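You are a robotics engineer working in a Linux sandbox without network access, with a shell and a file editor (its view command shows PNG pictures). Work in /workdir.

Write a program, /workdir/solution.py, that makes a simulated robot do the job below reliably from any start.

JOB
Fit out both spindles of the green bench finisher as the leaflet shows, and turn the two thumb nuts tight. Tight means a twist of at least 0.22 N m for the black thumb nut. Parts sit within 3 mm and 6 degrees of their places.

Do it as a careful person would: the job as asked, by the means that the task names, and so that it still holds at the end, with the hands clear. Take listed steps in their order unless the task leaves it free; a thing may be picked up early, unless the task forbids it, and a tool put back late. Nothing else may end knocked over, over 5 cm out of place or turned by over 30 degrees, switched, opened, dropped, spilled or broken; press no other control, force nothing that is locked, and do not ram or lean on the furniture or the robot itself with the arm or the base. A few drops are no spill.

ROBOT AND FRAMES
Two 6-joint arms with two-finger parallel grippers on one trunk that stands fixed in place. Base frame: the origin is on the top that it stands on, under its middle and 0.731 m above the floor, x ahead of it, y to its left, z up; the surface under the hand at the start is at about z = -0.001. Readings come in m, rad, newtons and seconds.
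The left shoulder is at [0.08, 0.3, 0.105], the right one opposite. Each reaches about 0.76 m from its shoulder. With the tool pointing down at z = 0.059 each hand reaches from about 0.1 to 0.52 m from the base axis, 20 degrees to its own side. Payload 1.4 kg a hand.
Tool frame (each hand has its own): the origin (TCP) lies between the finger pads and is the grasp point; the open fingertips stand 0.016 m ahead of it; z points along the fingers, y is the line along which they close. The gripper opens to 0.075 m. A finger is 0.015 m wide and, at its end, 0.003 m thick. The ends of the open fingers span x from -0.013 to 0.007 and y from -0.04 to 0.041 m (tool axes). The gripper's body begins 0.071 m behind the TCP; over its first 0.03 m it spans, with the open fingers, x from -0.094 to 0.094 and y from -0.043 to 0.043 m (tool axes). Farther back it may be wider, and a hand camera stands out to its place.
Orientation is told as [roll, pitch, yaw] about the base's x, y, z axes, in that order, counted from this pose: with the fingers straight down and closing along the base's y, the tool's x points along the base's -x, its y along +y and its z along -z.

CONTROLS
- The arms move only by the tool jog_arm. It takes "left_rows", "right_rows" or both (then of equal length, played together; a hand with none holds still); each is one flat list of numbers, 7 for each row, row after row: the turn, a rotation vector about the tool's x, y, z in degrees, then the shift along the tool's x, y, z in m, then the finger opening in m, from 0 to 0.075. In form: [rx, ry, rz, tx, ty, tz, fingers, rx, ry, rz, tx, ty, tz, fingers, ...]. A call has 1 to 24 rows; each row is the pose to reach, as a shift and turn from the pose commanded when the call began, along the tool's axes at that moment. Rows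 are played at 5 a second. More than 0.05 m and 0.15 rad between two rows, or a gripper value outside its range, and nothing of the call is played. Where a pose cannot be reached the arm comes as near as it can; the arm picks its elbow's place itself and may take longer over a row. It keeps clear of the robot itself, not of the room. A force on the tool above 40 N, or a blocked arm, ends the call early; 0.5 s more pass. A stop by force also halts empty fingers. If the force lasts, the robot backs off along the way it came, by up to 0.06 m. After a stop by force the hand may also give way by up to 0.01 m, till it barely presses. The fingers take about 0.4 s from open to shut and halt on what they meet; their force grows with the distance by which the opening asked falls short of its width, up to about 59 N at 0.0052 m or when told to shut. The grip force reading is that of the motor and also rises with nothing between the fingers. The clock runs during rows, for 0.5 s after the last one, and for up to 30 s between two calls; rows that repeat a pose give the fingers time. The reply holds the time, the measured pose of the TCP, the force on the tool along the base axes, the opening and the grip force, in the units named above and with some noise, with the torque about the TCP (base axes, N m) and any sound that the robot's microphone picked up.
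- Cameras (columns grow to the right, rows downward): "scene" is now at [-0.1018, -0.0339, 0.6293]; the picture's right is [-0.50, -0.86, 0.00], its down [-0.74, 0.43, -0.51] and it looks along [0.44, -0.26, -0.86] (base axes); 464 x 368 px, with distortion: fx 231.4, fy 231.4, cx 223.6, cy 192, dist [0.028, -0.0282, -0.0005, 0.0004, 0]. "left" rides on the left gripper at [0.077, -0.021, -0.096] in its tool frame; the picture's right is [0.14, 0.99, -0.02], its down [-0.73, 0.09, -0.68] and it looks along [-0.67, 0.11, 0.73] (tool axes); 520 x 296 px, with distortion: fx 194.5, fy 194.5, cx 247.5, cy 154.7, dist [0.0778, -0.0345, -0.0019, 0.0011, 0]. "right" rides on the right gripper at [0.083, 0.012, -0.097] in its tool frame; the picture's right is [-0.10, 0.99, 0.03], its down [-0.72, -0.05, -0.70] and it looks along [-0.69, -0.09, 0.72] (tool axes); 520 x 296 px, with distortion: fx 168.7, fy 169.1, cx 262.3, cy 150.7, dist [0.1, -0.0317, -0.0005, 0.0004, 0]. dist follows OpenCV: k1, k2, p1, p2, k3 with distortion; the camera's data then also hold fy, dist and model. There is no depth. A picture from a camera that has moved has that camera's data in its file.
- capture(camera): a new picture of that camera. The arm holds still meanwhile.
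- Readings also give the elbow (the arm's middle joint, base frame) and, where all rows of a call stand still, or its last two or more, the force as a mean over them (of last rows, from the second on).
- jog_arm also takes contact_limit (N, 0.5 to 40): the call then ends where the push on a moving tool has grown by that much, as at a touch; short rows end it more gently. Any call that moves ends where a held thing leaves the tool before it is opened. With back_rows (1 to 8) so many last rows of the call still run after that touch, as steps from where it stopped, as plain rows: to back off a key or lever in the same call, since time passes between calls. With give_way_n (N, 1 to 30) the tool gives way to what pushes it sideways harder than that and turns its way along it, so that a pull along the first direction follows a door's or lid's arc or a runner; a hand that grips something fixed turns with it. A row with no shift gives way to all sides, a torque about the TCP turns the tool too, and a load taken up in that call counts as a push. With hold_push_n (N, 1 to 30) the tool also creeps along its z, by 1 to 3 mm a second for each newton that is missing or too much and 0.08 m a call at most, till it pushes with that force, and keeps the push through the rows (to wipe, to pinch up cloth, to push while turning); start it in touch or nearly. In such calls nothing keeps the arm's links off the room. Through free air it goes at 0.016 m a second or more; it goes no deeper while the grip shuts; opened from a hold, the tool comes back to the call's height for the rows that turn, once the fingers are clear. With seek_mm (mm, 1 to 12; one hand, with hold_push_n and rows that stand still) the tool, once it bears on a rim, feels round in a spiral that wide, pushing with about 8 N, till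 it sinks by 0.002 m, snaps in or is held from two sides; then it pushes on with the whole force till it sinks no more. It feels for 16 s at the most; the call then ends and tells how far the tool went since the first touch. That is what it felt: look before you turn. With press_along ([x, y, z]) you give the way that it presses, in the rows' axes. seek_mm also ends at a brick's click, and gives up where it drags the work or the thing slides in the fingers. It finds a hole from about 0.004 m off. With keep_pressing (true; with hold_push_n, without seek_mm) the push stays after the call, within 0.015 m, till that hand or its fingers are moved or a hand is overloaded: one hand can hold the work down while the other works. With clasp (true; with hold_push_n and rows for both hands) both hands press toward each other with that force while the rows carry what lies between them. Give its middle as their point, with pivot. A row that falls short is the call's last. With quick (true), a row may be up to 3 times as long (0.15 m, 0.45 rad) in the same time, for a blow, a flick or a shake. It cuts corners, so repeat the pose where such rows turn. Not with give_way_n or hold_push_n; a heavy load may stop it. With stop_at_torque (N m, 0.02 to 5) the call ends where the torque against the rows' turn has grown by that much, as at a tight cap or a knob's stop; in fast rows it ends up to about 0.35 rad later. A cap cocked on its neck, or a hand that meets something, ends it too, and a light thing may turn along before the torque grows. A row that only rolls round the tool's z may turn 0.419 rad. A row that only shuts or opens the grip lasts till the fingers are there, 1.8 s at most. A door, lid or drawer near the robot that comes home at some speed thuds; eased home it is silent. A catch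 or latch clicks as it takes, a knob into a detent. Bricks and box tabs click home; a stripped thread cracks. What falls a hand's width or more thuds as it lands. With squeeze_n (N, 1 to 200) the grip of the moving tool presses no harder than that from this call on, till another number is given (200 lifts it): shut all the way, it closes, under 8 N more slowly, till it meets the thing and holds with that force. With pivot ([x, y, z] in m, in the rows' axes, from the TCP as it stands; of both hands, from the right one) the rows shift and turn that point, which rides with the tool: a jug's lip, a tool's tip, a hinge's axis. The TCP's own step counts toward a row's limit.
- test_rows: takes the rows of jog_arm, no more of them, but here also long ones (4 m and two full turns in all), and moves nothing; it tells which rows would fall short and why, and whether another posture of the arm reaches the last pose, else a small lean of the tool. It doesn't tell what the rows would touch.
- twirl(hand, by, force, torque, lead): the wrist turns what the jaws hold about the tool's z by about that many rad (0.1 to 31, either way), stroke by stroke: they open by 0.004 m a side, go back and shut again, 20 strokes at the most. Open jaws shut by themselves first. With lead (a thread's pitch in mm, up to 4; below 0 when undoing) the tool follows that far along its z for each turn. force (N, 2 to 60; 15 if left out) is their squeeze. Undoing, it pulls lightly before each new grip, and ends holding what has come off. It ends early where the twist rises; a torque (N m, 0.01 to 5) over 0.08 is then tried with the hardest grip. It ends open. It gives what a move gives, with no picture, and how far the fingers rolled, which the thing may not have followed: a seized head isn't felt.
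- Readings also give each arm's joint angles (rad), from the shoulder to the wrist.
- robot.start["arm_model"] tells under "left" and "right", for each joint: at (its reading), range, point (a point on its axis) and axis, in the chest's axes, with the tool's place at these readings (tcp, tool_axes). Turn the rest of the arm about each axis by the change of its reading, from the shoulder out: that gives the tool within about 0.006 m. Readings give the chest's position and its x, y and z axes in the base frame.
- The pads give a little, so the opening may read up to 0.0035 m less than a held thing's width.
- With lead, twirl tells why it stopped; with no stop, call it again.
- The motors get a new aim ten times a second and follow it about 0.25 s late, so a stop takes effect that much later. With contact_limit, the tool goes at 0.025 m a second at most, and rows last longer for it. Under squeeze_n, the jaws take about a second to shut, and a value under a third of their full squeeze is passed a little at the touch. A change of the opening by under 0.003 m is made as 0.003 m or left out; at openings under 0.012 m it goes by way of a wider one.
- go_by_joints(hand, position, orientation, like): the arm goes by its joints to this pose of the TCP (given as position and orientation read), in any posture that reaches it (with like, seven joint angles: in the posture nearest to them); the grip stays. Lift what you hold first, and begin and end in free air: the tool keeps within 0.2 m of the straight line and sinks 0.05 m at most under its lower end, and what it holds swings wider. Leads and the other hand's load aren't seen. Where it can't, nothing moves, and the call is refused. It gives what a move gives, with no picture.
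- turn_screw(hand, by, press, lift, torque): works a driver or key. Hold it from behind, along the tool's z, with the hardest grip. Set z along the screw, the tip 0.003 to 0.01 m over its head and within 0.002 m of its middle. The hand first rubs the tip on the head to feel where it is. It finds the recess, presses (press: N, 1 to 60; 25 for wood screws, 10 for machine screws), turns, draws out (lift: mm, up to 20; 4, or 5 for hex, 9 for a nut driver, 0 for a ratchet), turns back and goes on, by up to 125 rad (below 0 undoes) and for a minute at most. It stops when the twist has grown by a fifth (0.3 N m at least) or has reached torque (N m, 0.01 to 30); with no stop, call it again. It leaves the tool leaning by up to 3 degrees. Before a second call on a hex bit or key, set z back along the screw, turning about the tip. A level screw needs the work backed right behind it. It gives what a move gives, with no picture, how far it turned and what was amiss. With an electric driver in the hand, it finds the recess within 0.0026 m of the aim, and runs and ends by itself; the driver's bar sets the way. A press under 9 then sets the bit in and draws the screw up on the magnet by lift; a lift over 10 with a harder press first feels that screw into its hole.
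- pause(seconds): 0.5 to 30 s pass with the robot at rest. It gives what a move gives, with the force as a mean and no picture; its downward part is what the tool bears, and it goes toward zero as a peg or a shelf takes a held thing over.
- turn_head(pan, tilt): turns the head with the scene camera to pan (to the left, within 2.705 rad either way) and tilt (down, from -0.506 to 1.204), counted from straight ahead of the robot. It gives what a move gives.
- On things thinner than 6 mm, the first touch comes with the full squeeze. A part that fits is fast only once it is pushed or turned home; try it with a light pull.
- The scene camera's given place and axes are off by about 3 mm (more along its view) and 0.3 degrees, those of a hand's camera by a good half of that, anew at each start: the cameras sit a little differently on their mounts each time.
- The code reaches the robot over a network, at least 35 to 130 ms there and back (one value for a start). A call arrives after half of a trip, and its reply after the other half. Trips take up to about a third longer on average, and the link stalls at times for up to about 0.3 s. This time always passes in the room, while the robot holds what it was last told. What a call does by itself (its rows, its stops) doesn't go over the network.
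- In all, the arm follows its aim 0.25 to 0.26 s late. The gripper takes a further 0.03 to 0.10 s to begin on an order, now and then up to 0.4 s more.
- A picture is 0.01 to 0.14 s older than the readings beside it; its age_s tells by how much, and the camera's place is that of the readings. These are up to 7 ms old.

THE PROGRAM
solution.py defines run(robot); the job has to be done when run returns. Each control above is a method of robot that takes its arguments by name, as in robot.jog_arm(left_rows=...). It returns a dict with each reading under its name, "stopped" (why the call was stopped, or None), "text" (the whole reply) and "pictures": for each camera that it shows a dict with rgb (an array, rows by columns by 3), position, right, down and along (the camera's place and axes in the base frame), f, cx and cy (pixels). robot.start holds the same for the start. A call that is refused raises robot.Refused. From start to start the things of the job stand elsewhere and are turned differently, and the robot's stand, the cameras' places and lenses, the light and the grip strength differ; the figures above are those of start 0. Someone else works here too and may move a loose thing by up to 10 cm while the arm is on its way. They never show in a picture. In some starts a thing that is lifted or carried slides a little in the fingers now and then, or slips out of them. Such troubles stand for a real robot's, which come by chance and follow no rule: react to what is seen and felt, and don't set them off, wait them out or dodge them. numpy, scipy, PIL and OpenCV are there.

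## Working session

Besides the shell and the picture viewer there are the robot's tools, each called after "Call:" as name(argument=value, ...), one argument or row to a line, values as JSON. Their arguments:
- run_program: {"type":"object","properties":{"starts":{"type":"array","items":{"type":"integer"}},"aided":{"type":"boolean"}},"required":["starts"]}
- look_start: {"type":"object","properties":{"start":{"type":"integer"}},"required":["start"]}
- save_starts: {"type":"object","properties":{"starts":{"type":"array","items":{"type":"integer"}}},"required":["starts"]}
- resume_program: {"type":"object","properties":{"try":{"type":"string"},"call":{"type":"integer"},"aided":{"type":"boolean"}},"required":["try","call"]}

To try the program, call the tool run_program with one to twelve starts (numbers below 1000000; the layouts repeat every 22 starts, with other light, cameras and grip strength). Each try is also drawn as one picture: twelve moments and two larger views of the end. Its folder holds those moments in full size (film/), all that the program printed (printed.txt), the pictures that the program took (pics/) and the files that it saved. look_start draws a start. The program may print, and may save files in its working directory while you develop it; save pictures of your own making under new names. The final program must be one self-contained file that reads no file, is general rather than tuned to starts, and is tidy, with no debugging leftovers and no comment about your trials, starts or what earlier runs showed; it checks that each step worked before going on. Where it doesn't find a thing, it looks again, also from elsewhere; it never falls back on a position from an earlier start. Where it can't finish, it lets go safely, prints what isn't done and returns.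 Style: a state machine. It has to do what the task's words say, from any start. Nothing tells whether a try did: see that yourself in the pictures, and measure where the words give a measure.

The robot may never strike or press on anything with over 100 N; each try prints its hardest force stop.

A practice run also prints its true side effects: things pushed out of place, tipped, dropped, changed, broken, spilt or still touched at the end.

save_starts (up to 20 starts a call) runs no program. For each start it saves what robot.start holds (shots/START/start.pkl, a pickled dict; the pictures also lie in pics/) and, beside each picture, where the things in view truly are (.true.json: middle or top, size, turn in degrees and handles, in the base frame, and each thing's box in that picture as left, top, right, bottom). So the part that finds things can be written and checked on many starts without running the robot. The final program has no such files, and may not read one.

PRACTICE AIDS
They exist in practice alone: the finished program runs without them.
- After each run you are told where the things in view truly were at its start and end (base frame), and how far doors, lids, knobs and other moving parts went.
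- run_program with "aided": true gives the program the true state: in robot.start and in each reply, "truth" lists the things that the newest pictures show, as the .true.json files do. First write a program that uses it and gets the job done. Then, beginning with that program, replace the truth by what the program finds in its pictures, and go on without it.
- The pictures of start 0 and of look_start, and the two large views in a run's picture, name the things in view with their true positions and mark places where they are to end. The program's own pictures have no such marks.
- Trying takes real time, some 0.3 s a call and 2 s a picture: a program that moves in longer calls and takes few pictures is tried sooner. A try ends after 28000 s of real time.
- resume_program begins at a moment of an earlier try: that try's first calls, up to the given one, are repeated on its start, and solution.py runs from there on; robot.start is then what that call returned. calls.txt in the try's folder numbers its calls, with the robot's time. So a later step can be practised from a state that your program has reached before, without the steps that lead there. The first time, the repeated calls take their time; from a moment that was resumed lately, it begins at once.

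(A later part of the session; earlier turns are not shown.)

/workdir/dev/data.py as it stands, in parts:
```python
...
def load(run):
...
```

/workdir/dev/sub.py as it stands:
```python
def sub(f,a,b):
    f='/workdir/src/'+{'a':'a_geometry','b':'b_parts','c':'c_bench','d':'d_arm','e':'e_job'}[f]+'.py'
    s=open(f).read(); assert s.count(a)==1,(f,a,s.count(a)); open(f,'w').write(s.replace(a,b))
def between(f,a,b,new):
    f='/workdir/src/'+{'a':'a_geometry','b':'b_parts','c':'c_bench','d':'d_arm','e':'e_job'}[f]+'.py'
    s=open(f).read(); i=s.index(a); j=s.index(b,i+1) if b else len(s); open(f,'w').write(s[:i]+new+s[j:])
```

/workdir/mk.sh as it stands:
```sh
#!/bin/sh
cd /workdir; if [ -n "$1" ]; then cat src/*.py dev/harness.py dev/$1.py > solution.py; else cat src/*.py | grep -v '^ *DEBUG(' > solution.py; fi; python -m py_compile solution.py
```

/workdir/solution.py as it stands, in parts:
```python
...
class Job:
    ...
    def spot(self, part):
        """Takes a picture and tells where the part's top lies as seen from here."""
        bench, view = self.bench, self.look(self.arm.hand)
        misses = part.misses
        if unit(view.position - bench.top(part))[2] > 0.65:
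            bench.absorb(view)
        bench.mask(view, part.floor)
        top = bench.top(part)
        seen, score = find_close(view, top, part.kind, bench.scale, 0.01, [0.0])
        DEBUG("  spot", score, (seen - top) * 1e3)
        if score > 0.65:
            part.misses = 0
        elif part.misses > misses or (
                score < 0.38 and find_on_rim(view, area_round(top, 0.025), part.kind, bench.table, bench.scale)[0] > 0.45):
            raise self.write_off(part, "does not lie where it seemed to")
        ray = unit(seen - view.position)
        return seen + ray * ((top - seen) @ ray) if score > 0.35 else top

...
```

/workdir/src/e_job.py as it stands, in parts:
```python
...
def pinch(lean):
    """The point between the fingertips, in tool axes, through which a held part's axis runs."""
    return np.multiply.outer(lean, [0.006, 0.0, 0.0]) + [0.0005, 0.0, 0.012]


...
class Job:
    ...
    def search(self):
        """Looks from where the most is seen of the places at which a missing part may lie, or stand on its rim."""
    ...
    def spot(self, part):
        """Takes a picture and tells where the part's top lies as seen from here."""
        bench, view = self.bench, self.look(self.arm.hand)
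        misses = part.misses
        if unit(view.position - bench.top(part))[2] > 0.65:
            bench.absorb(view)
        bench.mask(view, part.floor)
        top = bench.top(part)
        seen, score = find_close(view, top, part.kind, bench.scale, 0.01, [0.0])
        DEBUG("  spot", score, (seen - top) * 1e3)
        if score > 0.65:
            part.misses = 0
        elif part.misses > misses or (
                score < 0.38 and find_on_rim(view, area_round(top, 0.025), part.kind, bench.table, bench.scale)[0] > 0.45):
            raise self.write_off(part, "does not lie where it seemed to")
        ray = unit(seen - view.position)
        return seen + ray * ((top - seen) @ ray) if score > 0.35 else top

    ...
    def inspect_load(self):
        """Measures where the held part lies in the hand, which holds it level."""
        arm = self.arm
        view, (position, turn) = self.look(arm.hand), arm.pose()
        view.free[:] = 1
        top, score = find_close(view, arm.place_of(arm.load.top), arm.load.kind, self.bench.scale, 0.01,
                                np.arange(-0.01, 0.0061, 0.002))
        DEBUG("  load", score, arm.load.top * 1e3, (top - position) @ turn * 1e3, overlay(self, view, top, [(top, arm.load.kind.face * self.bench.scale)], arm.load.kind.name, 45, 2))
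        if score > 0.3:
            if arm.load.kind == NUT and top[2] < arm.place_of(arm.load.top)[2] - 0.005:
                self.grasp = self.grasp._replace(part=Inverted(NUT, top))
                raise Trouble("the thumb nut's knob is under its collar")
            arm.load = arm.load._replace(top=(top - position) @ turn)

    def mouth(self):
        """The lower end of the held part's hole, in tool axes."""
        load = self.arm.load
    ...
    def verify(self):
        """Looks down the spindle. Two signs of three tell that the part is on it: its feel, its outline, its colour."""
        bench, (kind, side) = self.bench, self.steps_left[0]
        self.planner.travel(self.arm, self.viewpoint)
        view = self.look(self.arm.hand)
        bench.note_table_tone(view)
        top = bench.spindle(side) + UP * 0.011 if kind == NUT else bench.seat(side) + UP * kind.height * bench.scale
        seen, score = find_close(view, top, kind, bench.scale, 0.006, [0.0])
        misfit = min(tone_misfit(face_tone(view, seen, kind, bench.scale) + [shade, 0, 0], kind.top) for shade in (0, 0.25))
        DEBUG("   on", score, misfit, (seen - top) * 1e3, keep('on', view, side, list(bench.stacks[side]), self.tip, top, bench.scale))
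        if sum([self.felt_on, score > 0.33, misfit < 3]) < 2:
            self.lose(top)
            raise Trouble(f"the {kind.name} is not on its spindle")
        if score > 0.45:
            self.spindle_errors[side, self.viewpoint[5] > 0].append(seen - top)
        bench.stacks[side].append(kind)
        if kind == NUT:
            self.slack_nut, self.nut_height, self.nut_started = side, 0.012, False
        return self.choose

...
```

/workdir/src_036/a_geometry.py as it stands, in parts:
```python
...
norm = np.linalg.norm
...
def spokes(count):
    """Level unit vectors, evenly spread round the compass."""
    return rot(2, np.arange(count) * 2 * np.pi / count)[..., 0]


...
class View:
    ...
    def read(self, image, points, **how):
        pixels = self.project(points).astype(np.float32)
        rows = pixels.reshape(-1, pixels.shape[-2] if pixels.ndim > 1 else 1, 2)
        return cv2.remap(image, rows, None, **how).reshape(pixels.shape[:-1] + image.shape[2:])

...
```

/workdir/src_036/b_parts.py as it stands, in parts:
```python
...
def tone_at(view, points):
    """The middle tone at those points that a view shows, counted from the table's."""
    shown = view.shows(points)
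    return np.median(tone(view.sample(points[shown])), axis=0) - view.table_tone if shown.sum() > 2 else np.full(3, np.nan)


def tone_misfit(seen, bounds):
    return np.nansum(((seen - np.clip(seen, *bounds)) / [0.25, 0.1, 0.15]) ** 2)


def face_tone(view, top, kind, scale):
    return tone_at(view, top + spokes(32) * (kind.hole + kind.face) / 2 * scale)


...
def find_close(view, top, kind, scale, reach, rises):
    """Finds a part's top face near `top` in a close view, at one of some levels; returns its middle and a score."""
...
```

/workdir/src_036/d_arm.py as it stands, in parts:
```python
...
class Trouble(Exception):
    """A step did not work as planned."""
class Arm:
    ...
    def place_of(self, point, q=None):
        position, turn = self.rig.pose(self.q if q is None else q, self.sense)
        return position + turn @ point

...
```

```bash
cd /workdir; cp -r src src_041; python - <<'E'
exec(open('/workdir/dev/sub.py').read())
sub('b','''def face_tone(view, top, kind, scale):
    return tone_at(view, top + spokes(32) * (kind.hole + kind.face) / 2 * scale)
''','''def face_tone(view, top, kind, scale, share=0.5):
    """The tone of a top face, at this share of the way from its hole to its edge."""
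    return tone_at(view, top + spokes(32) * (kind.hole + share * (kind.face - kind.hole)) * scale)
''')
sub('e','''find_close(view, top, part.kind, bench.scale, 0.01, [0.0])''','''find_close(view, top, part.kind, bench.scale, 0.02, [0.0])''')
sub('e','''arm.load.kind, self.bench.scale, 0.01,
''','''arm.load.kind, self.bench.scale, 0.02,
''')
sub('e','''            arm.load = arm.load._replace(top=(top - position) @ turn)
''','''            arm.load = arm.load._replace(top=(top - position) @ turn)
            if score > 0.45 and norm((top - arm.place_of(pinch(arm.load.lean)))[:2]) > 0.012:
                raise Trouble(f"the {arm.load.kind.name} is far off the middle of the fingers")
''')
sub('e','''Two signs of three tell that the part is on it: its feel, its outline, its colour."""''','''The part's colour has to show there, and its outline too unless it was felt to go on."""''')
sub('e','''        misfit = min(tone_misfit(face_tone(view, seen, kind, bench.scale) + [shade, 0, 0], kind.top) for shade in (0, 0.25))
''','''        tones = [face_tone(view, seen, kind, bench.scale, share) for share in (0.3, 0.5)]
        misfit = max(min(tone_misfit(face + [shade, 0, 0], kind.top) for shade in (0, 0.25)) for face in tones)
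''')
sub('e','''        if sum([self.felt_on, score > 0.33, misfit < 3]) < 2:''','''        if misfit > 4.3 or not self.felt_on and (misfit > 3 or score < 0.33):''')
E
cat > dev/t74.py <<'E'
import re,glob,numpy as np
X=[];S=[]
for d in sorted(glob.glob('runs/041_start*')+glob.glob('runs/036_start*')+glob.glob('runs/040_start*')):
    kind=None
    for l in open(d+'/out.txt'):
        m=re.search(r'plan ([a-z ]+) \[.*\] (\w+) (\S+)',l)
        if m: kind=m[1];lean=float(m[3])
        if '  load' in l: X.append(np.array(re.findall(r'\[([^\]]*)\]',l)[1].split(),float))
        if '  spot' in l:
            s=float(l.split()[1]);o=np.array(re.findall(r'\[([^\]]*)\]',l)[0].split(),float)
            if s<.6 or np.linalg.norm(o)>5: print(d[-4:],kind,lean,s,o)
X=np.array(X);print(np.percentile(X,[0,1,5,50,95,99,100],axis=0).round(1))
E
python dev/t74.py
```

```text
3011 flange 0.25 0.59 [0.5 1.7 0. ]
3011 brown brush -0.62 0.24 [9.4 2.7 0. ]
3011 brown brush -0.62 0.4 [-3.2  9.2  0. ]
3011 brown brush -0.62 0.96 [-5.5  7.1  0. ]
3011 brown brush -0.62 0.03 [ 9.4 -1.3 -0. ]
3011 brown brush -0.62 0.34 [-4.5  8.7  0. ]
3013 spacer 0.2 0.25 [ 0.5 -0.1 -0. ]
3015 flange 0.15 0.22 [-1.6  0.8  0. ]
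3017 yellow drum 0.8 0.07 [-5.7  0.6  0. ]
3017 yellow drum 0.75 0.19 [-4.8  1.8  0. ]
3018 spacer 0.75 0.56 [-3.2  1.   0. ]
3019 thumb nut 0.1 0.4 [-1.3 -0.  -0. ]
3019 flange 0.25 0.57 [0.2 0.2 0. ]
3020 flange 0.2 0.59 [-0.3  0.2  0. ]
3020 flange 0.15 0.46 [-0.3  0.3 -0. ]
3021 mop 0.55 0.35 [-2.2  0.8  0. ]
3021 thumb nut 0.05 0.57 [-0.1  0.5 -0. ]
3022 thumb nut 0.1 0.51 [0.9 1.6 0. ]
3022 flange -0.38 0.53 [-1.5  0.8  0. ]
3023 mop 0.85 0.7 [-8.5  3.4  0. ]
3024 flange 0.3 0.25 [-0.3  0.4 -0. ]
3024 flange 0.15 0.36 [ 0.2  0.4 -0. ]
3024 thumb nut 0.85 0.54 [-5.  1.  0.]
4001 flange 0.8 0.53 [ 3.1 -1.7  0. ]
4001 flange 0.8 0.57 [2.4 1.2 0. ]
4001 flange 0.85 0.58 [ 3.  -1.9 -0. ]
4003 spacer 0.2 0.23 [-0.   1.1 -0. ]
4004 flange -0.38 0.57 [-0.2  0.3 -0. ]
4005 flange 0.1 0.42 [-0.5  0.7 -0. ]
4006 flange 0.35 0.5 [-0.9  0.9  0. ]
4007 yellow drum 0.8 0.11 [-7.3 -0.6  0. ]
4008 spacer 0.75 0.52 [-3.8  2.8  0. ]
4008 spacer -0.44 0.19 [-9.6 -1.3  0. ]
4009 thumb nut 0.15 0.48 [-0.6  0.6  0. ]
4009 flange 0.2 0.53 [-0.9  0.3  0. ]
4010 flange 0.2 0.51 [-0.3  0.1  0. ]
4011 mop 0.55 0.37 [-1.5 -0.4  0. ]
[[-15.9  -4.4  -4.7]
 [ -5.6  -4.3  -4. ]
 [ -4.9  -3.7  -1.9]
 [ -0.1  -1.8   6.9]
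 [  4.7  -0.4  13.3]
 [  6.1   0.4  16. ]
 [ 10.4   1.7  16.6]]
```

```bash
cd /workdir; python - <<'E'
exec(open('/workdir/dev/sub.py').read())
sub('e','''if score > 0.35 else top''','''if score > 0.3 + 15 * norm(seen - top) else top''')
E
./mk.sh; awk 'length>130' solution.py; cp solution.py v/clean042.py; ./mk.sh full
```

```text
        return found + [Post(bench.top(part), part.kind.radius) for part in bench.fallen if part.present and part not in but_parts]
```

Call:
run_program(
  starts=[4008,4012,4013,4014,4015,4016,4017,4018,4019,4020,4021,4022],
)

```text
start 4008: the program ran to its end; ended at 1456 s after 844 calls; force stops 0; side effects: none; picture: runs/042_start4008/film.png
truly, at the start (base frame, m): steel flange middle [0.181, -0.233, 0.002], turned -155.0 degrees; red sanding drum middle [0.384, -0.101, 0.013], turned 71.0 degrees; blue spacer middle [0.593, -0.027, 0.005], turned -51.0 degrees; yellow sanding drum middle [0.392, -0.011, 0.011], turned 73.0 degrees; blue spacer middle [0.294, -0.061, 0.005], turned -165.0 degrees; brass burnishing disc middle [0.523, -0.032, 0.005], turned -166.0 degrees; steel flange middle [0.474, -0.106, 0.002], turned -78.0 degrees; steel flange middle [0.284, -0.595, 0.002], turned 86.0 degrees; black round brush middle [0.438, -0.53, 0.014], turned 60.0 degrees; white felt mop middle [0.136, -0.56, 0.007], turned 48.0 degrees; blue spacer middle [0.63, -0.576, 0.005], turned 180.0 degrees; brown round brush middle [0.226, -0.344, 0.014], turned -71.0 degrees; steel flange middle [0.22, -0.459, 0.002], turned -115.0 degrees; black thumb nut middle [0.273, -0.166, 0.006], turned 96.0 degrees; black thumb nut middle [0.389, -0.61, 0.006], turned -160.0 degrees; pink heel cup middle [0.48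, 0.296, 0.024], turned 1.0 degrees
truly, at the end (base frame, m): red sanding drum middle [0.414, -0.235, 0.077], turned 55.0 degrees; blue spacer middle [0.416, -0.37, 0.121], turned 44.0 degrees; yellow sanding drum middle [0.414, -0.235, 0.119], turned -88.0 degrees; blue spacer middle [0.413, -0.234, 0.099], turned 160.0 degrees; brass burnishing disc middle [0.413, -0.234, 0.154], turned -147.0 degrees; steel flange middle [0.413, -0.234, 0.166], turned -87.0 degrees; black round brush middle [0.416, -0.37, 0.079], turned 87.0 degrees; white felt mop middle [0.416, -0.37, 0.105], turned 119.0 degrees; blue spacer middle [0.414, -0.235, 0.139], turned 115.0 degrees; brown round brush middle [0.415, -0.37, 0.145], turned -92.0 degrees; steel flange middle [0.416, -0.37, 0.167], turned 13.0 degrees; black thumb nut middle [0.414, -0.234, 0.179], turned -172.0 degrees; black thumb nut middle [0.416, -0.37, 0.18], turned 16.0 degrees; right black outsole middle [0.285, 0.305, 0.015], turned -5.0 degrees; right cork midsole middle [0.327, 0.199, 0.004], turned 1.0 degrees; pink heel cup middle [0.48, 0.296, 0.024], turned 1.0 degrees
left; 0; None

start 4012: the program ran to its end; ended at 1741 s after 972 calls; force stops 0; side effects: none; picture: runs/042_start4012/film.png
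truly, at the start (base frame, m): steel flange middle [0.302, 0.059, 0.004], turned -124.0 degrees; red sanding drum middle [0.164, -0.286, 0.014], turned 82.0 degrees; yellow sanding drum middle [0.338, 0.142, 0.012], turned -8.0 degrees; blue spacer middle [0.256, 0.051, 0.006], turned 125.0 degrees; brass burnishing disc middle [0.462, 0.035, 0.007], turned -27.0 degrees; steel flange middle [0.564, 0.15, 0.004], turned 141.0 degrees; steel flange middle [0.274, -0.141, 0.004], turned 152.0 degrees; black round brush middle [0.146, -0.123, 0.016], turned -167.0 degrees; white felt mop middle [0.123, 0.159, 0.009], turned -40.0 degrees; brown round brush middle [0.389, -0.348, 0.016], turned 59.0 degrees; steel flange middle [0.247, 0.153, 0.004], turned -70.0 degrees; black thumb nut middle [0.453, -0.072, 0.008], turned -71.0 degrees; black thumb nut middle [0.473, -0.436, 0.008], turned -167.0 degrees; pink flower strap middle [0.475, 0.289, 0.023], turned -2.0 degrees; pink buckle strap middle [0.478, 0.376, 0.029], turned -2.0 degrees; right cream footbed middle [0.326, 0.228, 0.004], turned -5.0 degrees
truly, at the end (base frame, m): steel flange middle [0.379, -0.198, 0.058], turned -167.0 degrees; red sanding drum middle [0.383, -0.064, 0.078], turned -84.0 degrees; blue spacer middle [0.383, -0.064, 0.14], turned -99.0 degrees; yellow sanding drum middle [0.383, -0.064, 0.12], turned -150.0 degrees; blue spacer middle [0.383, -0.064, 0.1], turned 94.0 degrees; brass burnishing disc middle [0.383, -0.064, 0.154], turned -16.0 degrees; steel flange middle [0.378, -0.198, 0.167], turned 116.0 degrees; steel flange middle [0.383, -0.064, 0.058], turned -168.0 degrees; black round brush middle [0.378, -0.198, 0.08], turned -109.0 degrees; white felt mop middle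 [0.378, -0.198, 0.106], turned 124.0 degrees; blue spacer middle [0.378, -0.198, 0.122], turned -148.0 degrees; brown round brush middle [0.378, -0.198, 0.146], turned 77.0 degrees; steel flange middle [0.382, -0.064, 0.166], turned -99.0 degrees; black thumb nut middle [0.383, -0.064, 0.18], turned -124.0 degrees; black thumb nut middle [0.379, -0.198, 0.18], turned 19.0 degrees; right cork midsole middle [0.318, 0.374, 0.005], turned -2.0 degrees
left; 0; None

start 4013: the program ran to its end; ended at 1686 s after 946 calls; force stops 0; side effects: none; picture: runs/042_start4013/film.png
truly, at the start (base frame, m): steel flange middle [0.189, -0.186, 0.003], turned -1.0 degrees; red sanding drum middle [0.243, -0.114, 0.013], turned -77.0 degrees; yellow sanding drum middle [0.164, -0.049, 0.011], turned -152.0 degrees; blue spacer middle [0.486, -0.478, 0.005], turned 72.0 degrees; brass burnishing disc middle [0.48, -0.13, 0.006], turned -95.0 degrees; steel flange middle [0.204, -0.456, 0.003], turned -111.0 degrees; steel flange middle [0.254, -0.18, 0.003], turned -151.0 degrees; black round brush middle [0.304, -0.536, 0.015], turned -70.0 degrees; white felt mop middle [0.613, -0.611, 0.008], turned 81.0 degrees; blue spacer middle [0.113, -0.458, 0.005], turned -124.0 degrees; brown round brush middle [0.278, -0.324, 0.015], turned -46.0 degrees; steel flange middle [0.562, -0.042, 0.003], turned -143.0 degrees; black thumb nut middle [0.424, -0.15, 0.007], turned -101.0 degrees; black thumb nut middle [0.461, -0.027, 0.007], turned 109.0 degrees; pink heel cup middle [0.472, 0.266, 0.024], turned 1.0 degrees; pink buckle strap middle [0.478, 0.183, 0.03], turned 1.0 degrees
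truly, at the end (base frame, m): steel flange middle [0.404, -0.262, 0.164], turned 10.0 degrees; red sanding drum middle [0.404, -0.262, 0.076], turned 57.0 degrees; blue spacer middle [0.404, -0.262, 0.137], turned -160.0 degrees; yellow sanding drum middle [0.403, -0.262, 0.118], turned -113.0 degrees; brass burnishing disc middle [0.404, -0.262, 0.152], turned -90.0 degrees; black round brush middle [0.405, -0.394, 0.078], turned -38.0 degrees; white felt mop middle [0.406, -0.395, 0.104], turned 65.0 degrees; blue spacer middle [0.404, -0.262, 0.098], turned -2.0 degrees; brown round brush middle [0.405, -0.395, 0.143], turned -40.0 degrees; steel flange middle [0.405, -0.394, 0.164], turned -75.0 degrees; black thumb nut middle [0.405, -0.395, 0.177], turned -67.0 degrees; black thumb nut middle [0.404, -0.262, 0.177], turned 28.0 degrees; right black outsole middle [0.275, 0.278, 0.017], turned -18.0 degrees; right cork midsole middle [0.318, 0.173, 0.005], turned 1.0 degrees; pink heel cup middle [0.472, 0.266, 0.024], turned 1.0 degrees; pink buckle strap middle [0.478, 0.183, 0.03], turned 1.0 degrees
left; 0; None; !101 pick: flange is not in the fingers

start 4014: the program ran to its end; ended at 1550 s after 862 calls; force stops 0; side effects: none; picture: runs/042_start4014/film.png
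truly, at the start (base frame, m): steel flange middle [0.504, -0.36, -0.001], turned 178.0 degrees; red sanding drum middle [0.451, 0.004, 0.01], turned 140.0 degrees; blue spacer middle [0.212, -0.513, 0.002], turned -62.0 degrees; yellow sanding drum middle [0.484, -0.471, 0.008], turned 152.0 degrees; blue spacer middle [0.068, -0.155, 0.002], turned 113.0 degrees; brass burnishing disc middle [0.147, -0.359, 0.002], turned -21.0 degrees; steel flange middle [0.294, -0.187, -0.001], turned 31.0 degrees; steel flange middle [0.255, -0.142, -0.001], turned -15.0 degrees; black round brush middle [0.295, -0.367, 0.012], turned 106.0 degrees; white felt mop middle [0.305, -0.26, 0.004], turned 73.0 degrees; blue spacer middle [0.247, 0.028, 0.002], turned -132.0 degrees; brown round brush middle [0.362, -0.491, 0.012], turned -52.0 degrees; black thumb nut middle [0.634, -0.549, 0.003], turned 108.0 degrees; black thumb nut middle [0.432, -0.11, 0.003], turned 45.0 degrees; pink heel cup middle [0.432, 0.323, 0.019], turned 5.0 degrees; pink buckle strap middle [0.444, 0.243, 0.024], turned 5.0 degrees
truly, at the end (base frame, m): red sanding drum middle [0.401, -0.203, 0.076], turned 9.0 degrees; blue spacer middle [0.401, -0.203, 0.098], turned 0.0 degrees; yellow sanding drum middle [0.401, -0.203, 0.119], turned 174.0 degrees; blue spacer middle [0.402, -0.203, 0.14], turned -163.0 degrees; brass burnishing disc middle [0.402, -0.203, 0.155], turned -179.0 degrees; steel flange middle [0.402, -0.202, 0.168], turned 123.0 degrees; black round brush middle [0.414, -0.342, 0.078], turned 121.0 degrees; white felt mop middle [0.414, -0.342, 0.105], turned 66.0 degrees; blue spacer middle [0.414, -0.342, 0.122], turned 159.0 degrees; brown round brush middle [0.414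, -0.342, 0.146], turned -28.0 degrees; steel flange middle [0.413, -0.341, 0.169], turned 126.0 degrees; black thumb nut middle [0.414, -0.342, 0.182], turned 9.0 degrees; black thumb nut middle [0.402, -0.203, 0.181], turned -15.0 degrees; right black outsole middle [0.283, 0.332, 0.013], turned 23.0 degrees; right cork midsole middle [0.31, 0.232, 0.0], turned -2.0 degrees; pink heel cup middle [0.432, 0.323, 0.019], turned 5.0 degrees
left; 0; None

start 4015: the program ran to its end; ended at 1603 s after 883 calls; force stops 0; side effects: none; picture: runs/042_start4015/film.png
truly, at the start (base frame, m): steel flange middle [0.351, -0.124, -0.005], turned -136.0 degrees; red sanding drum middle [0.477, -0.285, 0.006], turned 145.0 degrees; blue spacer middle [0.584, -0.031, -0.002], turned 143.0 degrees; yellow sanding drum middle [0.159, -0.05, 0.004], turned 70.0 degrees; blue spacer middle [0.115, -0.497, -0.002], turned 122.0 degrees; brass burnishing disc middle [0.176, -0.323, -0.002], turned 161.0 degrees; steel flange middle [0.192, -0.437, -0.005], turned 1.0 degrees; steel flange middle [0.509, 0.008, -0.005], turned -1.0 degrees; black round brush middle [0.237, -0.261, 0.008], turned 21.0 degrees; white felt mop middle [0.465, -0.09, 0.0], turned 49.0 degrees; blue spacer middle [0.315, -0.033, -0.002], turned 87.0 degrees; brown round brush middle [0.368, -0.514, 0.008], turned 151.0 degrees; steel flange middle [0.476, -0.388, -0.005], turned -154.0 degrees; black thumb nut middle [0.372, -0.053, -0.001], turned -2.0 degrees; black thumb nut middle [0.45, -0.562, -0.001], turned 45.0 degrees; pink heel cup middle [0.439, 0.315, 0.015], turned 3.0 degrees
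truly, at the end (base frame, m): steel flange middle [0.387, -0.208, 0.164], turned -84.0 degrees; red sanding drum middle [0.388, -0.208, 0.072], turned 152.0 degrees; blue spacer middle [0.388, -0.208, 0.136], turned 165.0 degrees; yellow sanding drum middle [0.387, -0.208, 0.116], turned 113.0 degrees; brass burnishing disc middle [0.387, -0.207, 0.151], turned -5.0 degrees; steel flange middle [0.394, -0.347, 0.165], turned -47.0 degrees; black round brush middle [0.393, -0.347, 0.074], turned -45.0 degrees; white felt mop middle [0.394, -0.348, 0.101], turned 151.0 degrees; blue spacer middle [0.388, -0.208, 0.095], turned 59.0 degrees; brown round brush middle [0.394, -0.347, 0.143], turned 178.0 degrees; black thumb nut middle [0.394, -0.347, 0.179], turned 47.0 degrees; black thumb nut middle [0.388, -0.208, 0.178], turned -167.0 degrees; right black outsole middle [0.284, 0.319, 0.009], turned 3.0 degrees; right cork midsole middle [0.272, 0.225, -0.003], turned -3.0 degrees; pink heel cup middle [0.439, 0.315, 0.015], turned 3.0 degrees; pink buckle strap middle [0.448, 0.235, 0.02], turned 3.0 degrees
left; 0; None; !144 pick: black brush is not in the fingers

start 4016: the program ran to its end; ended at 1629 s after 869 calls; force stops 1, the hardest at 40 N; side effects: none; picture: runs/042_start4016/film.png
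truly, at the start (base frame, m): steel flange middle [0.557, 0.162, -0.002], turned 156.0 degrees; red sanding drum middle [0.196, -0.332, 0.01], turned -97.0 degrees; blue spacer middle [0.451, -0.198, 0.001], turned 143.0 degrees; yellow sanding drum middle [0.217, -0.063, 0.008], turned 85.0 degrees; blue spacer middle [0.231, 0.069, 0.001], turned -157.0 degrees; brass burnishing disc middle [0.431, 0.165, 0.002], turned -34.0 degrees; steel flange middle [0.587, 0.086, -0.002], turned 129.0 degrees; steel flange middle [0.414, -0.341, -0.002], turned -101.0 degrees; black round brush middle [0.491, -0.482, 0.012], turned 169.0 degrees; white felt mop middle [0.393, 0.012, 0.004], turned -161.0 degrees; blue spacer middle [0.265, -0.337, 0.001], turned 58.0 degrees; brown round brush middle [0.254, -0.194, 0.012], turned -133.0 degrees; steel flange middle [0.096, -0.137, -0.002], turned -78.0 degrees; black thumb nut middle [0.297, 0.174, 0.003], turned -57.0 degrees; black thumb nut middle [0.28, -0.448, 0.003], turned -1.0 degrees; right cork midsole middle [0.339, 0.334, 0.0], turned -6.0 degrees
truly, at the end (base frame, m): steel flange middle [0.375, -0.101, 0.177], turned -95.0 degrees; red sanding drum middle [0.375, -0.1, 0.08], turned 102.0 degrees; blue spacer middle [0.375, -0.101, 0.148], turned -164.0 degrees; yellow sanding drum middle [0.375, -0.1, 0.126], turned 57.0 degrees; brass burnishing disc middle [0.375, -0.101, 0.164], turned -142.0 degrees; steel flange middle [0.36, -0.248, 0.178], turned 97.0 degrees; black round brush middle [0.36, -0.248, 0.082], turned -73.0 degrees; white felt mop middle [0.36, -0.248, 0.11], turned -156.0 degrees; blue spacer middle [0.375, -0.101, 0.104], turned 118.0 degrees; brown round brush middle [0.36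, -0.248, 0.154], turned -142.0 degrees; steel flange middle [0.375, -0.1, 0.058], turned -1.0 degrees; black thumb nut middle [0.361, -0.248, 0.192], turned -130.0 degrees; black thumb nut middle [0.375, -0.101, 0.191], turned -167.0 degrees; right cork midsole middle [0.339, 0.334, 0.0], turned -6.0 degrees; right black outsole middle [0.349, 0.431, 0.011], turned -6.0 degrees; right cream footbed middle [0.329, 0.236, -0.002], turned -6.0 degrees
left; 0; None; !118 pick: right arm was stopped in row 6 (right hand): the held thing left t

start 4017: the program ran to its end; ended at 1577 s after 975 calls; force stops 0; side effects: none; picture: runs/042_start4017/film.png
truly, at the start (base frame, m): steel flange middle [0.231, -0.089, -0.003], turned -75.0 degrees; red sanding drum middle [0.277, -0.244, 0.009], turned 131.0 degrees; yellow sanding drum middle [0.127, -0.004, 0.007], turned 142.0 degrees; blue spacer middle [0.25, -0.035, 0.0], turned -59.0 degrees; brass burnishing disc middle [0.375, -0.034, 0.0], turned 179.0 degrees; steel flange middle [0.246, -0.461, -0.003], turned -171.0 degrees; steel flange middle [0.24, -0.172, -0.003], turned -138.0 degrees; black round brush middle [0.16, -0.389, 0.011], turned 180.0 degrees; white felt mop middle [0.131, -0.073, 0.002], turned 71.0 degrees; blue spacer middle [0.429, -0.084, 0.0], turned 21.0 degrees; brown round brush middle [0.344, -0.559, 0.011], turned -101.0 degrees; steel flange middle [0.173, -0.599, -0.003], turned 23.0 degrees; black thumb nut middle [0.286, -0.377, 0.001], turned -143.0 degrees; black thumb nut middle [0.429, -0.525, 0.001], turned -51.0 degrees; pink heel cup middle [0.462, 0.292, 0.019], turned 0.0 degrees; pink buckle strap middle [0.468, 0.205, 0.024], turned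 0.0 degrees
truly, at the end (base frame, m): red sanding drum middle [0.387, -0.23, 0.08], turned 125.0 degrees; blue spacer middle [0.387, -0.23, 0.105], turned 54.0 degrees; yellow sanding drum middle [0.387, -0.23, 0.127], turned 78.0 degrees; blue spacer middle [0.387, -0.381, 0.13], turned -149.0 degrees; brass burnishing disc middle [0.387, -0.23, 0.166], turned 144.0 degrees; steel flange middle [0.387, -0.23, 0.18], turned -155.0 degrees; black round brush middle [0.387, -0.381, 0.082], turned -13.0 degrees; white felt mop middle [0.387, -0.381, 0.112], turned -7.0 degrees; blue spacer middle [0.387, -0.23, 0.15], turned 3.0 degrees; brown round brush middle [0.388, -0.381, 0.157], turned -69.0 degrees; steel flange middle [0.387, -0.381, 0.181], turned -162.0 degrees; black thumb nut middle [0.387, -0.381, 0.196], turned -141.0 degrees; black thumb nut middle [0.387, -0.23, 0.195], turned -105.0 degrees; right black outsole middle [0.308, 0.295, 0.011], turned 0.0 degrees; right cork midsole middle [0.308, 0.197, -0.002], turned 0.0 degrees; pink heel cup middle [0.462, 0.292, 0.019], turned 0.0 degrees
left; 0; None

start 4018: the program ran to its end; ended at 1516 s after 833 calls; force stops 0; side effects: none; picture: runs/042_start4018/film.png
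truly, at the start (base frame, m): steel flange middle [0.21, -0.23, -0.001], turned -122.0 degrees; red sanding drum middle [0.532, 0.022, 0.011], turned -143.0 degrees; blue spacer middle [0.396, -0.568, 0.002], turned -67.0 degrees; yellow sanding drum middle [0.151, -0.029, 0.009], turned 25.0 degrees; blue spacer middle [0.135, -0.235, 0.002], turned -111.0 degrees; brass burnishing disc middle [0.04, -0.439, 0.002], turned -38.0 degrees; steel flange middle [0.385, -0.076, -0.001], turned 61.0 degrees; steel flange middle [0.29, -0.47, -0.001], turned 18.0 degrees; black round brush middle [0.205, -0.418, 0.013], turned 157.0 degrees; white felt mop middle [0.278, -0.231, 0.005], turned 134.0 degrees; blue spacer middle [0.209, -0.098, 0.002], turned -129.0 degrees; brown round brush middle [0.387, -0.453, 0.013], turned -150.0 degrees; steel flange middle [0.31, -0.556, -0.001], turned -1.0 degrees; black thumb nut middle [0.33, -0.005, 0.004], turned 37.0 degrees; black thumb nut middle [0.582, -0.519, 0.004], turned 99.0 degrees; pink buckle strap middle [0.437, 0.248, 0.023], turned 2.0 degrees
truly, at the end (base frame, m): steel flange middle [0.38, -0.339, 0.059], turned -10.0 degrees; red sanding drum middle [0.374, -0.19, 0.081], turned -2.0 degrees; blue spacer middle [0.374, -0.19, 0.15], turned 14.0 degrees; yellow sanding drum middle [0.374, -0.191, 0.127], turned -174.0 degrees; blue spacer middle [0.38, -0.338, 0.13], turned 124.0 degrees; brass burnishing disc middle [0.374, -0.19, 0.165], turned -130.0 degrees; steel flange middle [0.374, -0.19, 0.059], turned 81.0 degrees; steel flange middle [0.375, -0.19, 0.179], turned -27.0 degrees; black round brush middle [0.379, -0.339, 0.083], turned 160.0 degrees; white felt mop middle [0.38, -0.339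, 0.112], turned -150.0 degrees; blue spacer middle [0.374, -0.19, 0.105], turned -167.0 degrees; brown round brush middle [0.38, -0.339, 0.156], turned -135.0 degrees; steel flange middle [0.38, -0.339, 0.18], turned -170.0 degrees; black thumb nut middle [0.374, -0.19, 0.193], turned 177.0 degrees; black thumb nut middle [0.38, -0.339, 0.194], turned -40.0 degrees; right black outsole middle [0.295, 0.347, 0.012], turned 2.0 degrees
left; 0; None

start 4019: the program ran to its end; ended at 1643 s after 963 calls; force stops 1, the hardest at 52 N; side effects: none; picture: runs/042_start4019/film.png
truly, at the start (base frame, m): steel flange middle [0.469, -0.33, 0.001], turned 170.0 degrees; red sanding drum middle [0.116, -0.03, 0.012], turned 170.0 degrees; blue spacer middle [0.228, -0.132, 0.003], turned 46.0 degrees; yellow sanding drum middle [0.609, 0.191, 0.01], turned 111.0 degrees; brass burnishing disc middle [0.499, -0.273, 0.004], turned 58.0 degrees; steel flange middle [0.349, 0.015, 0.001], turned 118.0 degrees; steel flange middle [0.303, -0.113, 0.001], turned -115.0 degrees; black round brush middle [0.34, -0.371, 0.014], turned -110.0 degrees; white felt mop middle [0.269, 0.088, 0.006], turned 72.0 degrees; blue spacer middle [0.199, -0.027, 0.003], turned 5.0 degrees; brown round brush middle [0.281, -0.241, 0.014], turned -108.0 degrees; steel flange middle [0.445, 0.058, 0.001], turned -97.0 degrees; black thumb nut middle [0.144, -0.233, 0.005], turned -114.0 degrees; black thumb nut middle [0.501, -0.165, 0.005], turned -157.0 degrees; right cream footbed middle [0.344, 0.265, 0.001], turned -2.0 degrees; pink flower strap middle [0.504, 0.274, 0.021], turned -2.0 degrees
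truly, at the end (base frame, m): steel flange middle [0.405, -0.213, 0.17], turned 70.0 degrees; red sanding drum middle [0.41, -0.072, 0.077], turned -41.0 degrees; blue spacer middle [0.41, -0.073, 0.1], turned 4.0 degrees; yellow sanding drum middle [0.41, -0.073, 0.121], turned 47.0 degrees; blue spacer middle [0.405, -0.212, 0.123], turned 70.0 degrees; brass burnishing disc middle [0.41, -0.073, 0.157], turned -62.0 degrees; steel flange middle [0.41, -0.072, 0.169], turned 146.0 degrees; black round brush middle [0.404, -0.213, 0.079], turned -85.0 degrees; white felt mop middle [0.405, -0.212, 0.106], turned 32.0 degrees; blue spacer middle [0.41, -0.072, 0.142], turned -23.0 degrees; brown round brush middle [0.405, -0.212, 0.148], turned -121.0 degrees; steel flange middle [0.41, -0.072, 0.057], turned -101.0 degrees; black thumb nut middle [0.41, -0.073, 0.183], turned -170.0 degrees; black thumb nut middle [0.405, -0.212, 0.184], turned 32.0 degrees; right cork midsole middle [0.336, 0.363, 0.003], turned -2.0 degrees; right cream footbed middle [0.344, 0.265, 0.001], turned -2.0 degrees
left; 0; None; !387 slide_down: right arm was stopped in row 5 (right hand): the force on the tool; !453 set_down: right arm was stopped in row 9 (right hand): the held thing left t; !814 thread: thumb nut's knob is under its collar

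start 4020: the program ran to its end; ended at 1533 s after 885 calls; force stops 0; side effects: none; picture: runs/042_start4020/film.png
truly, at the start (base frame, m): steel flange middle [0.369, -0.509, 0.004], turned 29.0 degrees; red sanding drum middle [0.219, -0.07, 0.014], turned -35.0 degrees; blue spacer middle [0.103, -0.014, 0.006], turned -36.0 degrees; yellow sanding drum middle [0.112, 0.089, 0.013], turned 89.0 degrees; blue spacer middle [0.205, -0.145, 0.006], turned 7.0 degrees; brass burnishing disc middle [0.166, -0.305, 0.007], turned 105.0 degrees; steel flange middle [0.402, 0.04, 0.004], turned -40.0 degrees; steel flange middle [0.096, -0.157, 0.004], turned -135.0 degrees; black round brush middle [0.157, -0.454, 0.016], turned 10.0 degrees; white felt mop middle [0.319, 0.028, 0.009], turned 32.0 degrees; blue spacer middle [0.041, -0.072, 0.006], turned -18.0 degrees; brown round brush middle [0.3, -0.397, 0.016], turned -97.0 degrees; steel flange middle [0.069, -0.454, 0.004], turned -118.0 degrees; black thumb nut middle [0.255, 0.015, 0.008], turned -40.0 degrees; black thumb nut middle [0.23, -0.316, 0.008], turned 90.0 degrees; pink buckle strap middle [0.405, 0.29, 0.03], turned 1.0 degrees
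truly, at the end (base frame, m): steel flange middle [0.332, -0.153, 0.168], turned 93.0 degrees; red sanding drum middle [0.332, -0.153, 0.079], turned -63.0 degrees; yellow sanding drum middle [0.332, -0.153, 0.121], turned -72.0 degrees; blue spacer middle [0.332, -0.153, 0.101], turned -1.0 degrees; brass burnishing disc middle [0.332, -0.153, 0.156], turned -68.0 degrees; steel flange middle [0.334, -0.288, 0.169], turned -55.0 degrees; black round brush middle [0.334, -0.288, 0.081], turned 82.0 degrees; white felt mop middle [0.335, -0.289, 0.107], turned 0.0 degrees; blue spacer middle [0.331, -0.152, 0.141], turned 44.0 degrees; brown round brush middle [0.334, -0.289, 0.148], turned -173.0 degrees; black thumb nut middle [0.332, -0.153, 0.182], turned -132.0 degrees; black thumb nut middle [0.334, -0.289, 0.183], turned -55.0 degrees; right black outsole middle [0.267, 0.392, 0.016], turned 24.0 degrees; right cork midsole middle [0.222, 0.278, 0.006], turned -4.0 degrees; pink heel cup middle [0.398, 0.373, 0.025], turned 1.0 degrees; pink buckle strap middle [0.405, 0.29, 0.03], turned 1.0 degrees
left; 0; None; !399 pick: right arm was short of its aim

start 4021: the program ran to its end; ended at 1613 s after 960 calls; force stops 0; side effects: none; picture: runs/042_start4021/film.png
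truly, at the start (base frame, m): steel flange middle [0.139, -0.509, -0.002], turned 178.0 degrees; red sanding drum middle [0.274, -0.092, 0.009], turned 62.0 degrees; blue spacer middle [0.591, -0.053, 0.0], turned 148.0 degrees; yellow sanding drum middle [0.173, -0.087, 0.007], turned 180.0 degrees; blue spacer middle [0.467, -0.231, 0.0], turned 158.0 degrees; brass burnishing disc middle [0.184, -0.247, 0.001], turned -145.0 degrees; steel flange middle [0.423, -0.074, -0.002], turned -172.0 degrees; black round brush middle [0.281, -0.269, 0.011], turned -164.0 degrees; white felt mop middle [0.155, -0.625, 0.003], turned -76.0 degrees; blue spacer middle [0.176, -0.359, 0.0], turned -103.0 degrees; brown round brush middle [0.313, -0.562, 0.011], turned -129.0 degrees; steel flange middle [0.453, -0.621, -0.002], turned -28.0 degrees; black thumb nut middle [0.387, -0.147, 0.002], turned 30.0 degrees; black thumb nut middle [0.562, -0.632, 0.002], turned 60.0 degrees; pink heel cup middle [0.414, 0.249, 0.018], turned 5.0 degrees; pink buckle strap middle [0.427, 0.166, 0.024], turned 5.0 degrees
truly, at the end (base frame, m): red sanding drum middle [0.382, -0.276, 0.077], turned 24.0 degrees; blue spacer middle [0.381, -0.277, 0.144], turned 170.0 degrees; yellow sanding drum middle [0.382, -0.277, 0.122], turned -45.0 degrees; blue spacer middle [0.394, -0.421, 0.125], turned -35.0 degrees; brass burnishing disc middle [0.381, -0.277, 0.159], turned -107.0 degrees; steel flange middle [0.381, -0.276, 0.172], turned 45.0 degrees; steel flange middle [0.394, -0.421, 0.173], turned -85.0 degrees; black round brush middle [0.394, -0.421, 0.079], turned -177.0 degrees; white felt mop middle [0.394, -0.421, 0.107], turned -21.0 degrees; blue spacer middle [0.382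, -0.277, 0.1], turned 110.0 degrees; brown round brush middle [0.393, -0.42, 0.15], turned 152.0 degrees; black thumb nut middle [0.382, -0.277, 0.186], turned -173.0 degrees; black thumb nut middle [0.393, -0.421, 0.187], turned 140.0 degrees; right black outsole middle [0.251, 0.253, 0.011], turned -1.0 degrees; pink heel cup middle [0.414, 0.249, 0.018], turned 5.0 degrees; right cork midsole middle [0.287, 0.144, -0.001], turned 7.0 degrees
left; 0; None; !254 pick: spacer is not in the fingers

start 4022: the program ran to its end; ended at 1610 s after 997 calls; force stops 0; side effects: none; picture: runs/042_start4022/film.png
truly, at the start (base frame, m): steel flange middle [0.477, -0.141, -0.003], turned 118.0 degrees; red sanding drum middle [0.273, -0.266, 0.008], turned 166.0 degrees; blue spacer middle [0.228, -0.199, -0.001], turned -173.0 degrees; yellow sanding drum middle [0.524, -0.056, 0.006], turned 64.0 degrees; blue spacer middle [0.561, -0.69, -0.001], turned 25.0 degrees; brass burnishing disc middle [0.174, -0.355, 0.0], turned 92.0 degrees; steel flange middle [0.313, -0.133, -0.003], turned -88.0 degrees; black round brush middle [0.339, -0.585, 0.01], turned -76.0 degrees; white felt mop middle [0.155, -0.604, 0.002], turned -12.0 degrees; blue spacer middle [0.141, -0.053, -0.001], turned 116.0 degrees; brown round brush middle [0.228, -0.468, 0.01], turned -16.0 degrees; steel flange middle [0.443, -0.638, -0.003], turned 20.0 degrees; black thumb nut middle [0.142, -0.236, 0.001], turned 61.0 degrees; black thumb nut middle [0.104, -0.469, 0.001], turned -44.0 degrees; right black outsole middle [0.353, 0.247, 0.01], turned -9.0 degrees; pink heel cup middle [0.498, 0.211, 0.018], turned -5.0 degrees
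truly, at the end (base frame, m): red sanding drum middle [0.382, -0.307, 0.075], turned 176.0 degrees; blue spacer middle [0.383, -0.306, 0.098], turned -147.0 degrees; yellow sanding drum middle [0.383, -0.307, 0.12], turned -26.0 degrees; blue spacer middle [0.382, -0.307, 0.141], turned 17.0 degrees; brass burnishing disc middle [0.383, -0.307, 0.156], turned -31.0 degrees; steel flange middle [0.371, -0.449, 0.17], turned 67.0 degrees; black round brush middle [0.371, -0.449, 0.077], turned -61.0 degrees; white felt mop middle [0.372, -0.449, 0.105], turned 37.0 degrees; blue spacer middle [0.372, -0.448, 0.122], turned 4.0 degrees; brown round brush middle [0.372, -0.449, 0.147], turned 6.0 degrees; steel flange middle [0.382, -0.307, 0.169], turned -10.0 degrees; black thumb nut middle [0.371, -0.449, 0.184], turned 146.0 degrees; black thumb nut middle [0.383, -0.307, 0.183], turned -130.0 degrees; right black outsole middle [0.353, 0.247, 0.01], turned -9.0 degrees; right cork midsole middle [0.337, 0.129, -0.001], turned -5.0 degrees; left black outsole middle [0.374, 0.595, 0.01], turned -5.0 degrees
left; 0; None; !56 pick: right arm was stopped in row 5 (right hand): the held thing left t; !311 pick: spacer is not in the fingers
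```

```bash
cd /workdir; grep -n -B8 -A6 "TROUBLE" runs/042_start4019/out.txt | cut -c1-200; grep -n -B4 -A3 "TROUBLE" runs/042_start4020/out.txt | cut -c1-200; python - <<'E'
import pickle
for s in (4016,4019):
    L=pickle.load(open(f'/workdir/runs/042_start{s}/log.pkl','rb'))
    for i,(n,k,r,t) in enumerate(L):
        if r.get('stopped') and 'torque grew' not in r['stopped']: print(s,i,t,r['_fn'],r['stopped'][:200])
E
```

```text
60-  load 0.62 [-0.4  0.   6.3] [ 1.5 -0.5  7.3]
61-   try [ 1.5 -0.9  0. ] [ 1.8 -1.   0. ] [ 3.6  0.4 -9.2] 18.68 
62-   on 0.8 0.0 [ 2.3 -0.1  0. ]
63-@ 370 plan spacer [194.8 -24.8] right -0.41 22.19
64-  spot 0.86 [ 0.2 -0.4 -0. ]
65-  grip 22.6 24.33 [-0.1 -1.3 -1. ]
66-  load 0.67 [ 0.5 -0.   4. ] [ 3.9 -0.9  5.5]
67-   try [ 1.8 -2.   0. ] [ 1.8 -1.6  0. ] [ 2.2 -1.2 -9.1] 17.45 
68:TROUBLE 387 Trouble in slide_down: the right arm was stopped in row 5 (right hand): the force on the tool passed its limit at 52 N (the readings are from after the stop); the commanded pose is now 
69-@ 395 plan spacer [285. -65.] right -0.41 22.19
70-  spot 0.85 [ 0.2 -0.3 -0. ]
71-  grip 23.2 24.32 [ 0.1  1.6 -0.8]
72-  load 0.7 [1.3 0.  4.5] [ 0.8 -0.7  4.3]
73-   try [ 1.8 -2.   0. ] [ 1.4 -2.6  0. ] [ 2.5 -0.7 -7.6] 27.28 
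74-   stuck 47.28 18.94 
75-   stuck 48.94 18.11 
76-   on 0.63 0.0 [-0.1 -0.2  0. ]
77-@ 440 plan brass disc [ 494.8 -271.8] right 0.35 8.32
78-  spot 0.89 [-0.7  0.5 -0. ]
79-  grip 40.0 41.86 [ 2.3  0.1 -1.1]
80:TROUBLE 453 Trouble in set_down: the right arm was stopped in row 9 (right hand): the held thing left the tool; the commanded pose is now the measured one
81-@ 456   rim? brass disc 0.37 [ 427.8 -333.    16.6] 178.76
82-@ 462 @ 469 plan brass disc [ 426.  -334.7] right 0.45 20.88
83-  spot 0.84 [-2.5 -0.1  0. ]
84-  grip 40.8 41.82 [-2.   0.4 -2.6]
85-@ 491 plan brass disc [ 345. -335.] right -0.41 19.32
86-  spot 0.92 [-0.1 -0.1 -0. ]
--
139-   tighten 53.0 8.0 
140-@ 791 plan thumb nut [ 497.  -164.2] right 0.3 14.22
141-  spot 0.78 [ 0.   0.7 -0. ]
142-  grip 31.6 33.06 [1.  1.9 2. ]
143-@ 804 plan thumb nut [ 450. -335.] right -0.38 24.77
144-  spot 0.73 [0. 0. 0.]
145-  grip 31.6 33.06 [-0.6 -0.1 -3.4]
146-  load 0.58 [3.1 0.  0.8] [ 0.8 -1.9  6.4]
147:TROUBLE 814 Trouble in thread: the thumb nut's knob is under its collar
148-@ 827 @ 833 plan thumb nut [ 424.5 -332.2] right -0.38 24.77
149-  spot 0.67 [ 0.1 -0.5  0. ]
150-  grip 31.8 33.05 [-0.3  1.6 -1.4]
151-  load 0.74 [1.1 0.  2.3] [ 1.  -0.2  2.2]
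152-   try [ 1.5 -0.6  0. ] [ 1.9 -0.6  0. ] [ 1.7 -1.8 -6.1] 29.21 
153-   sideways [0.4 1.6 0.9 0.5] [0.3 3.  0.6 0.3] 
59-   try [ 1.5 -1.6  0. ] [ 1.9 -1.4  0. ] [ 2.9 -0.9 -9.6] 21.34 
60-   on 0.84 0.68 [ 0.9 -0.3  0. ]
61-@ 383 plan spacer [ 38.2 -71.9] right -0.5 7.16
62-  spot 0.88 [ 0.5 -0.7  0. ]
63:TROUBLE 399 Trouble in pick: the right arm was short of its aim
64-@ 402 plan spacer [ 38.3 -72. ] right 0.9 6.51
65-  spot 0.68 [ 0.5 -1.9  0. ]
66-  grip 21.1 23.79 [ 0.2 -0.5 -0.1]
4016 118 pick ['pick', 'back_out', 'follow', 'command', 'play'] stopped in row 6 (right hand): the held thing left the tool; the commanded pose is now the measured one
4016 274 slide_down ['drive', 'slide_down', 'let_go', 'grip', 'play'] stopped in row 1 (right hand): the force on the tool passed its limit at 40 N (the readings are from after the stop); the commanded pose is now the measured one
4019 387 slide_down ['slide_down', 'lower', 'follow', 'command', 'play'] stopped in row 5 (right hand): the force on the tool passed its limit at 52 N (the readings are from after the stop); the commanded pose is now the measured one
4019 453 set_down ['set_down', 'travel', 'follow', 'command', 'play'] stopped in row 9 (right hand): the held thing left the tool; the commanded pose is now the measured one
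4019 778 run_nut_down ['<module>', 'run', 'drive', 'run_nut_down', 'play'] stopped in row 6 (right hand): the held thing left the tool; the commanded pose is now the measured one
```

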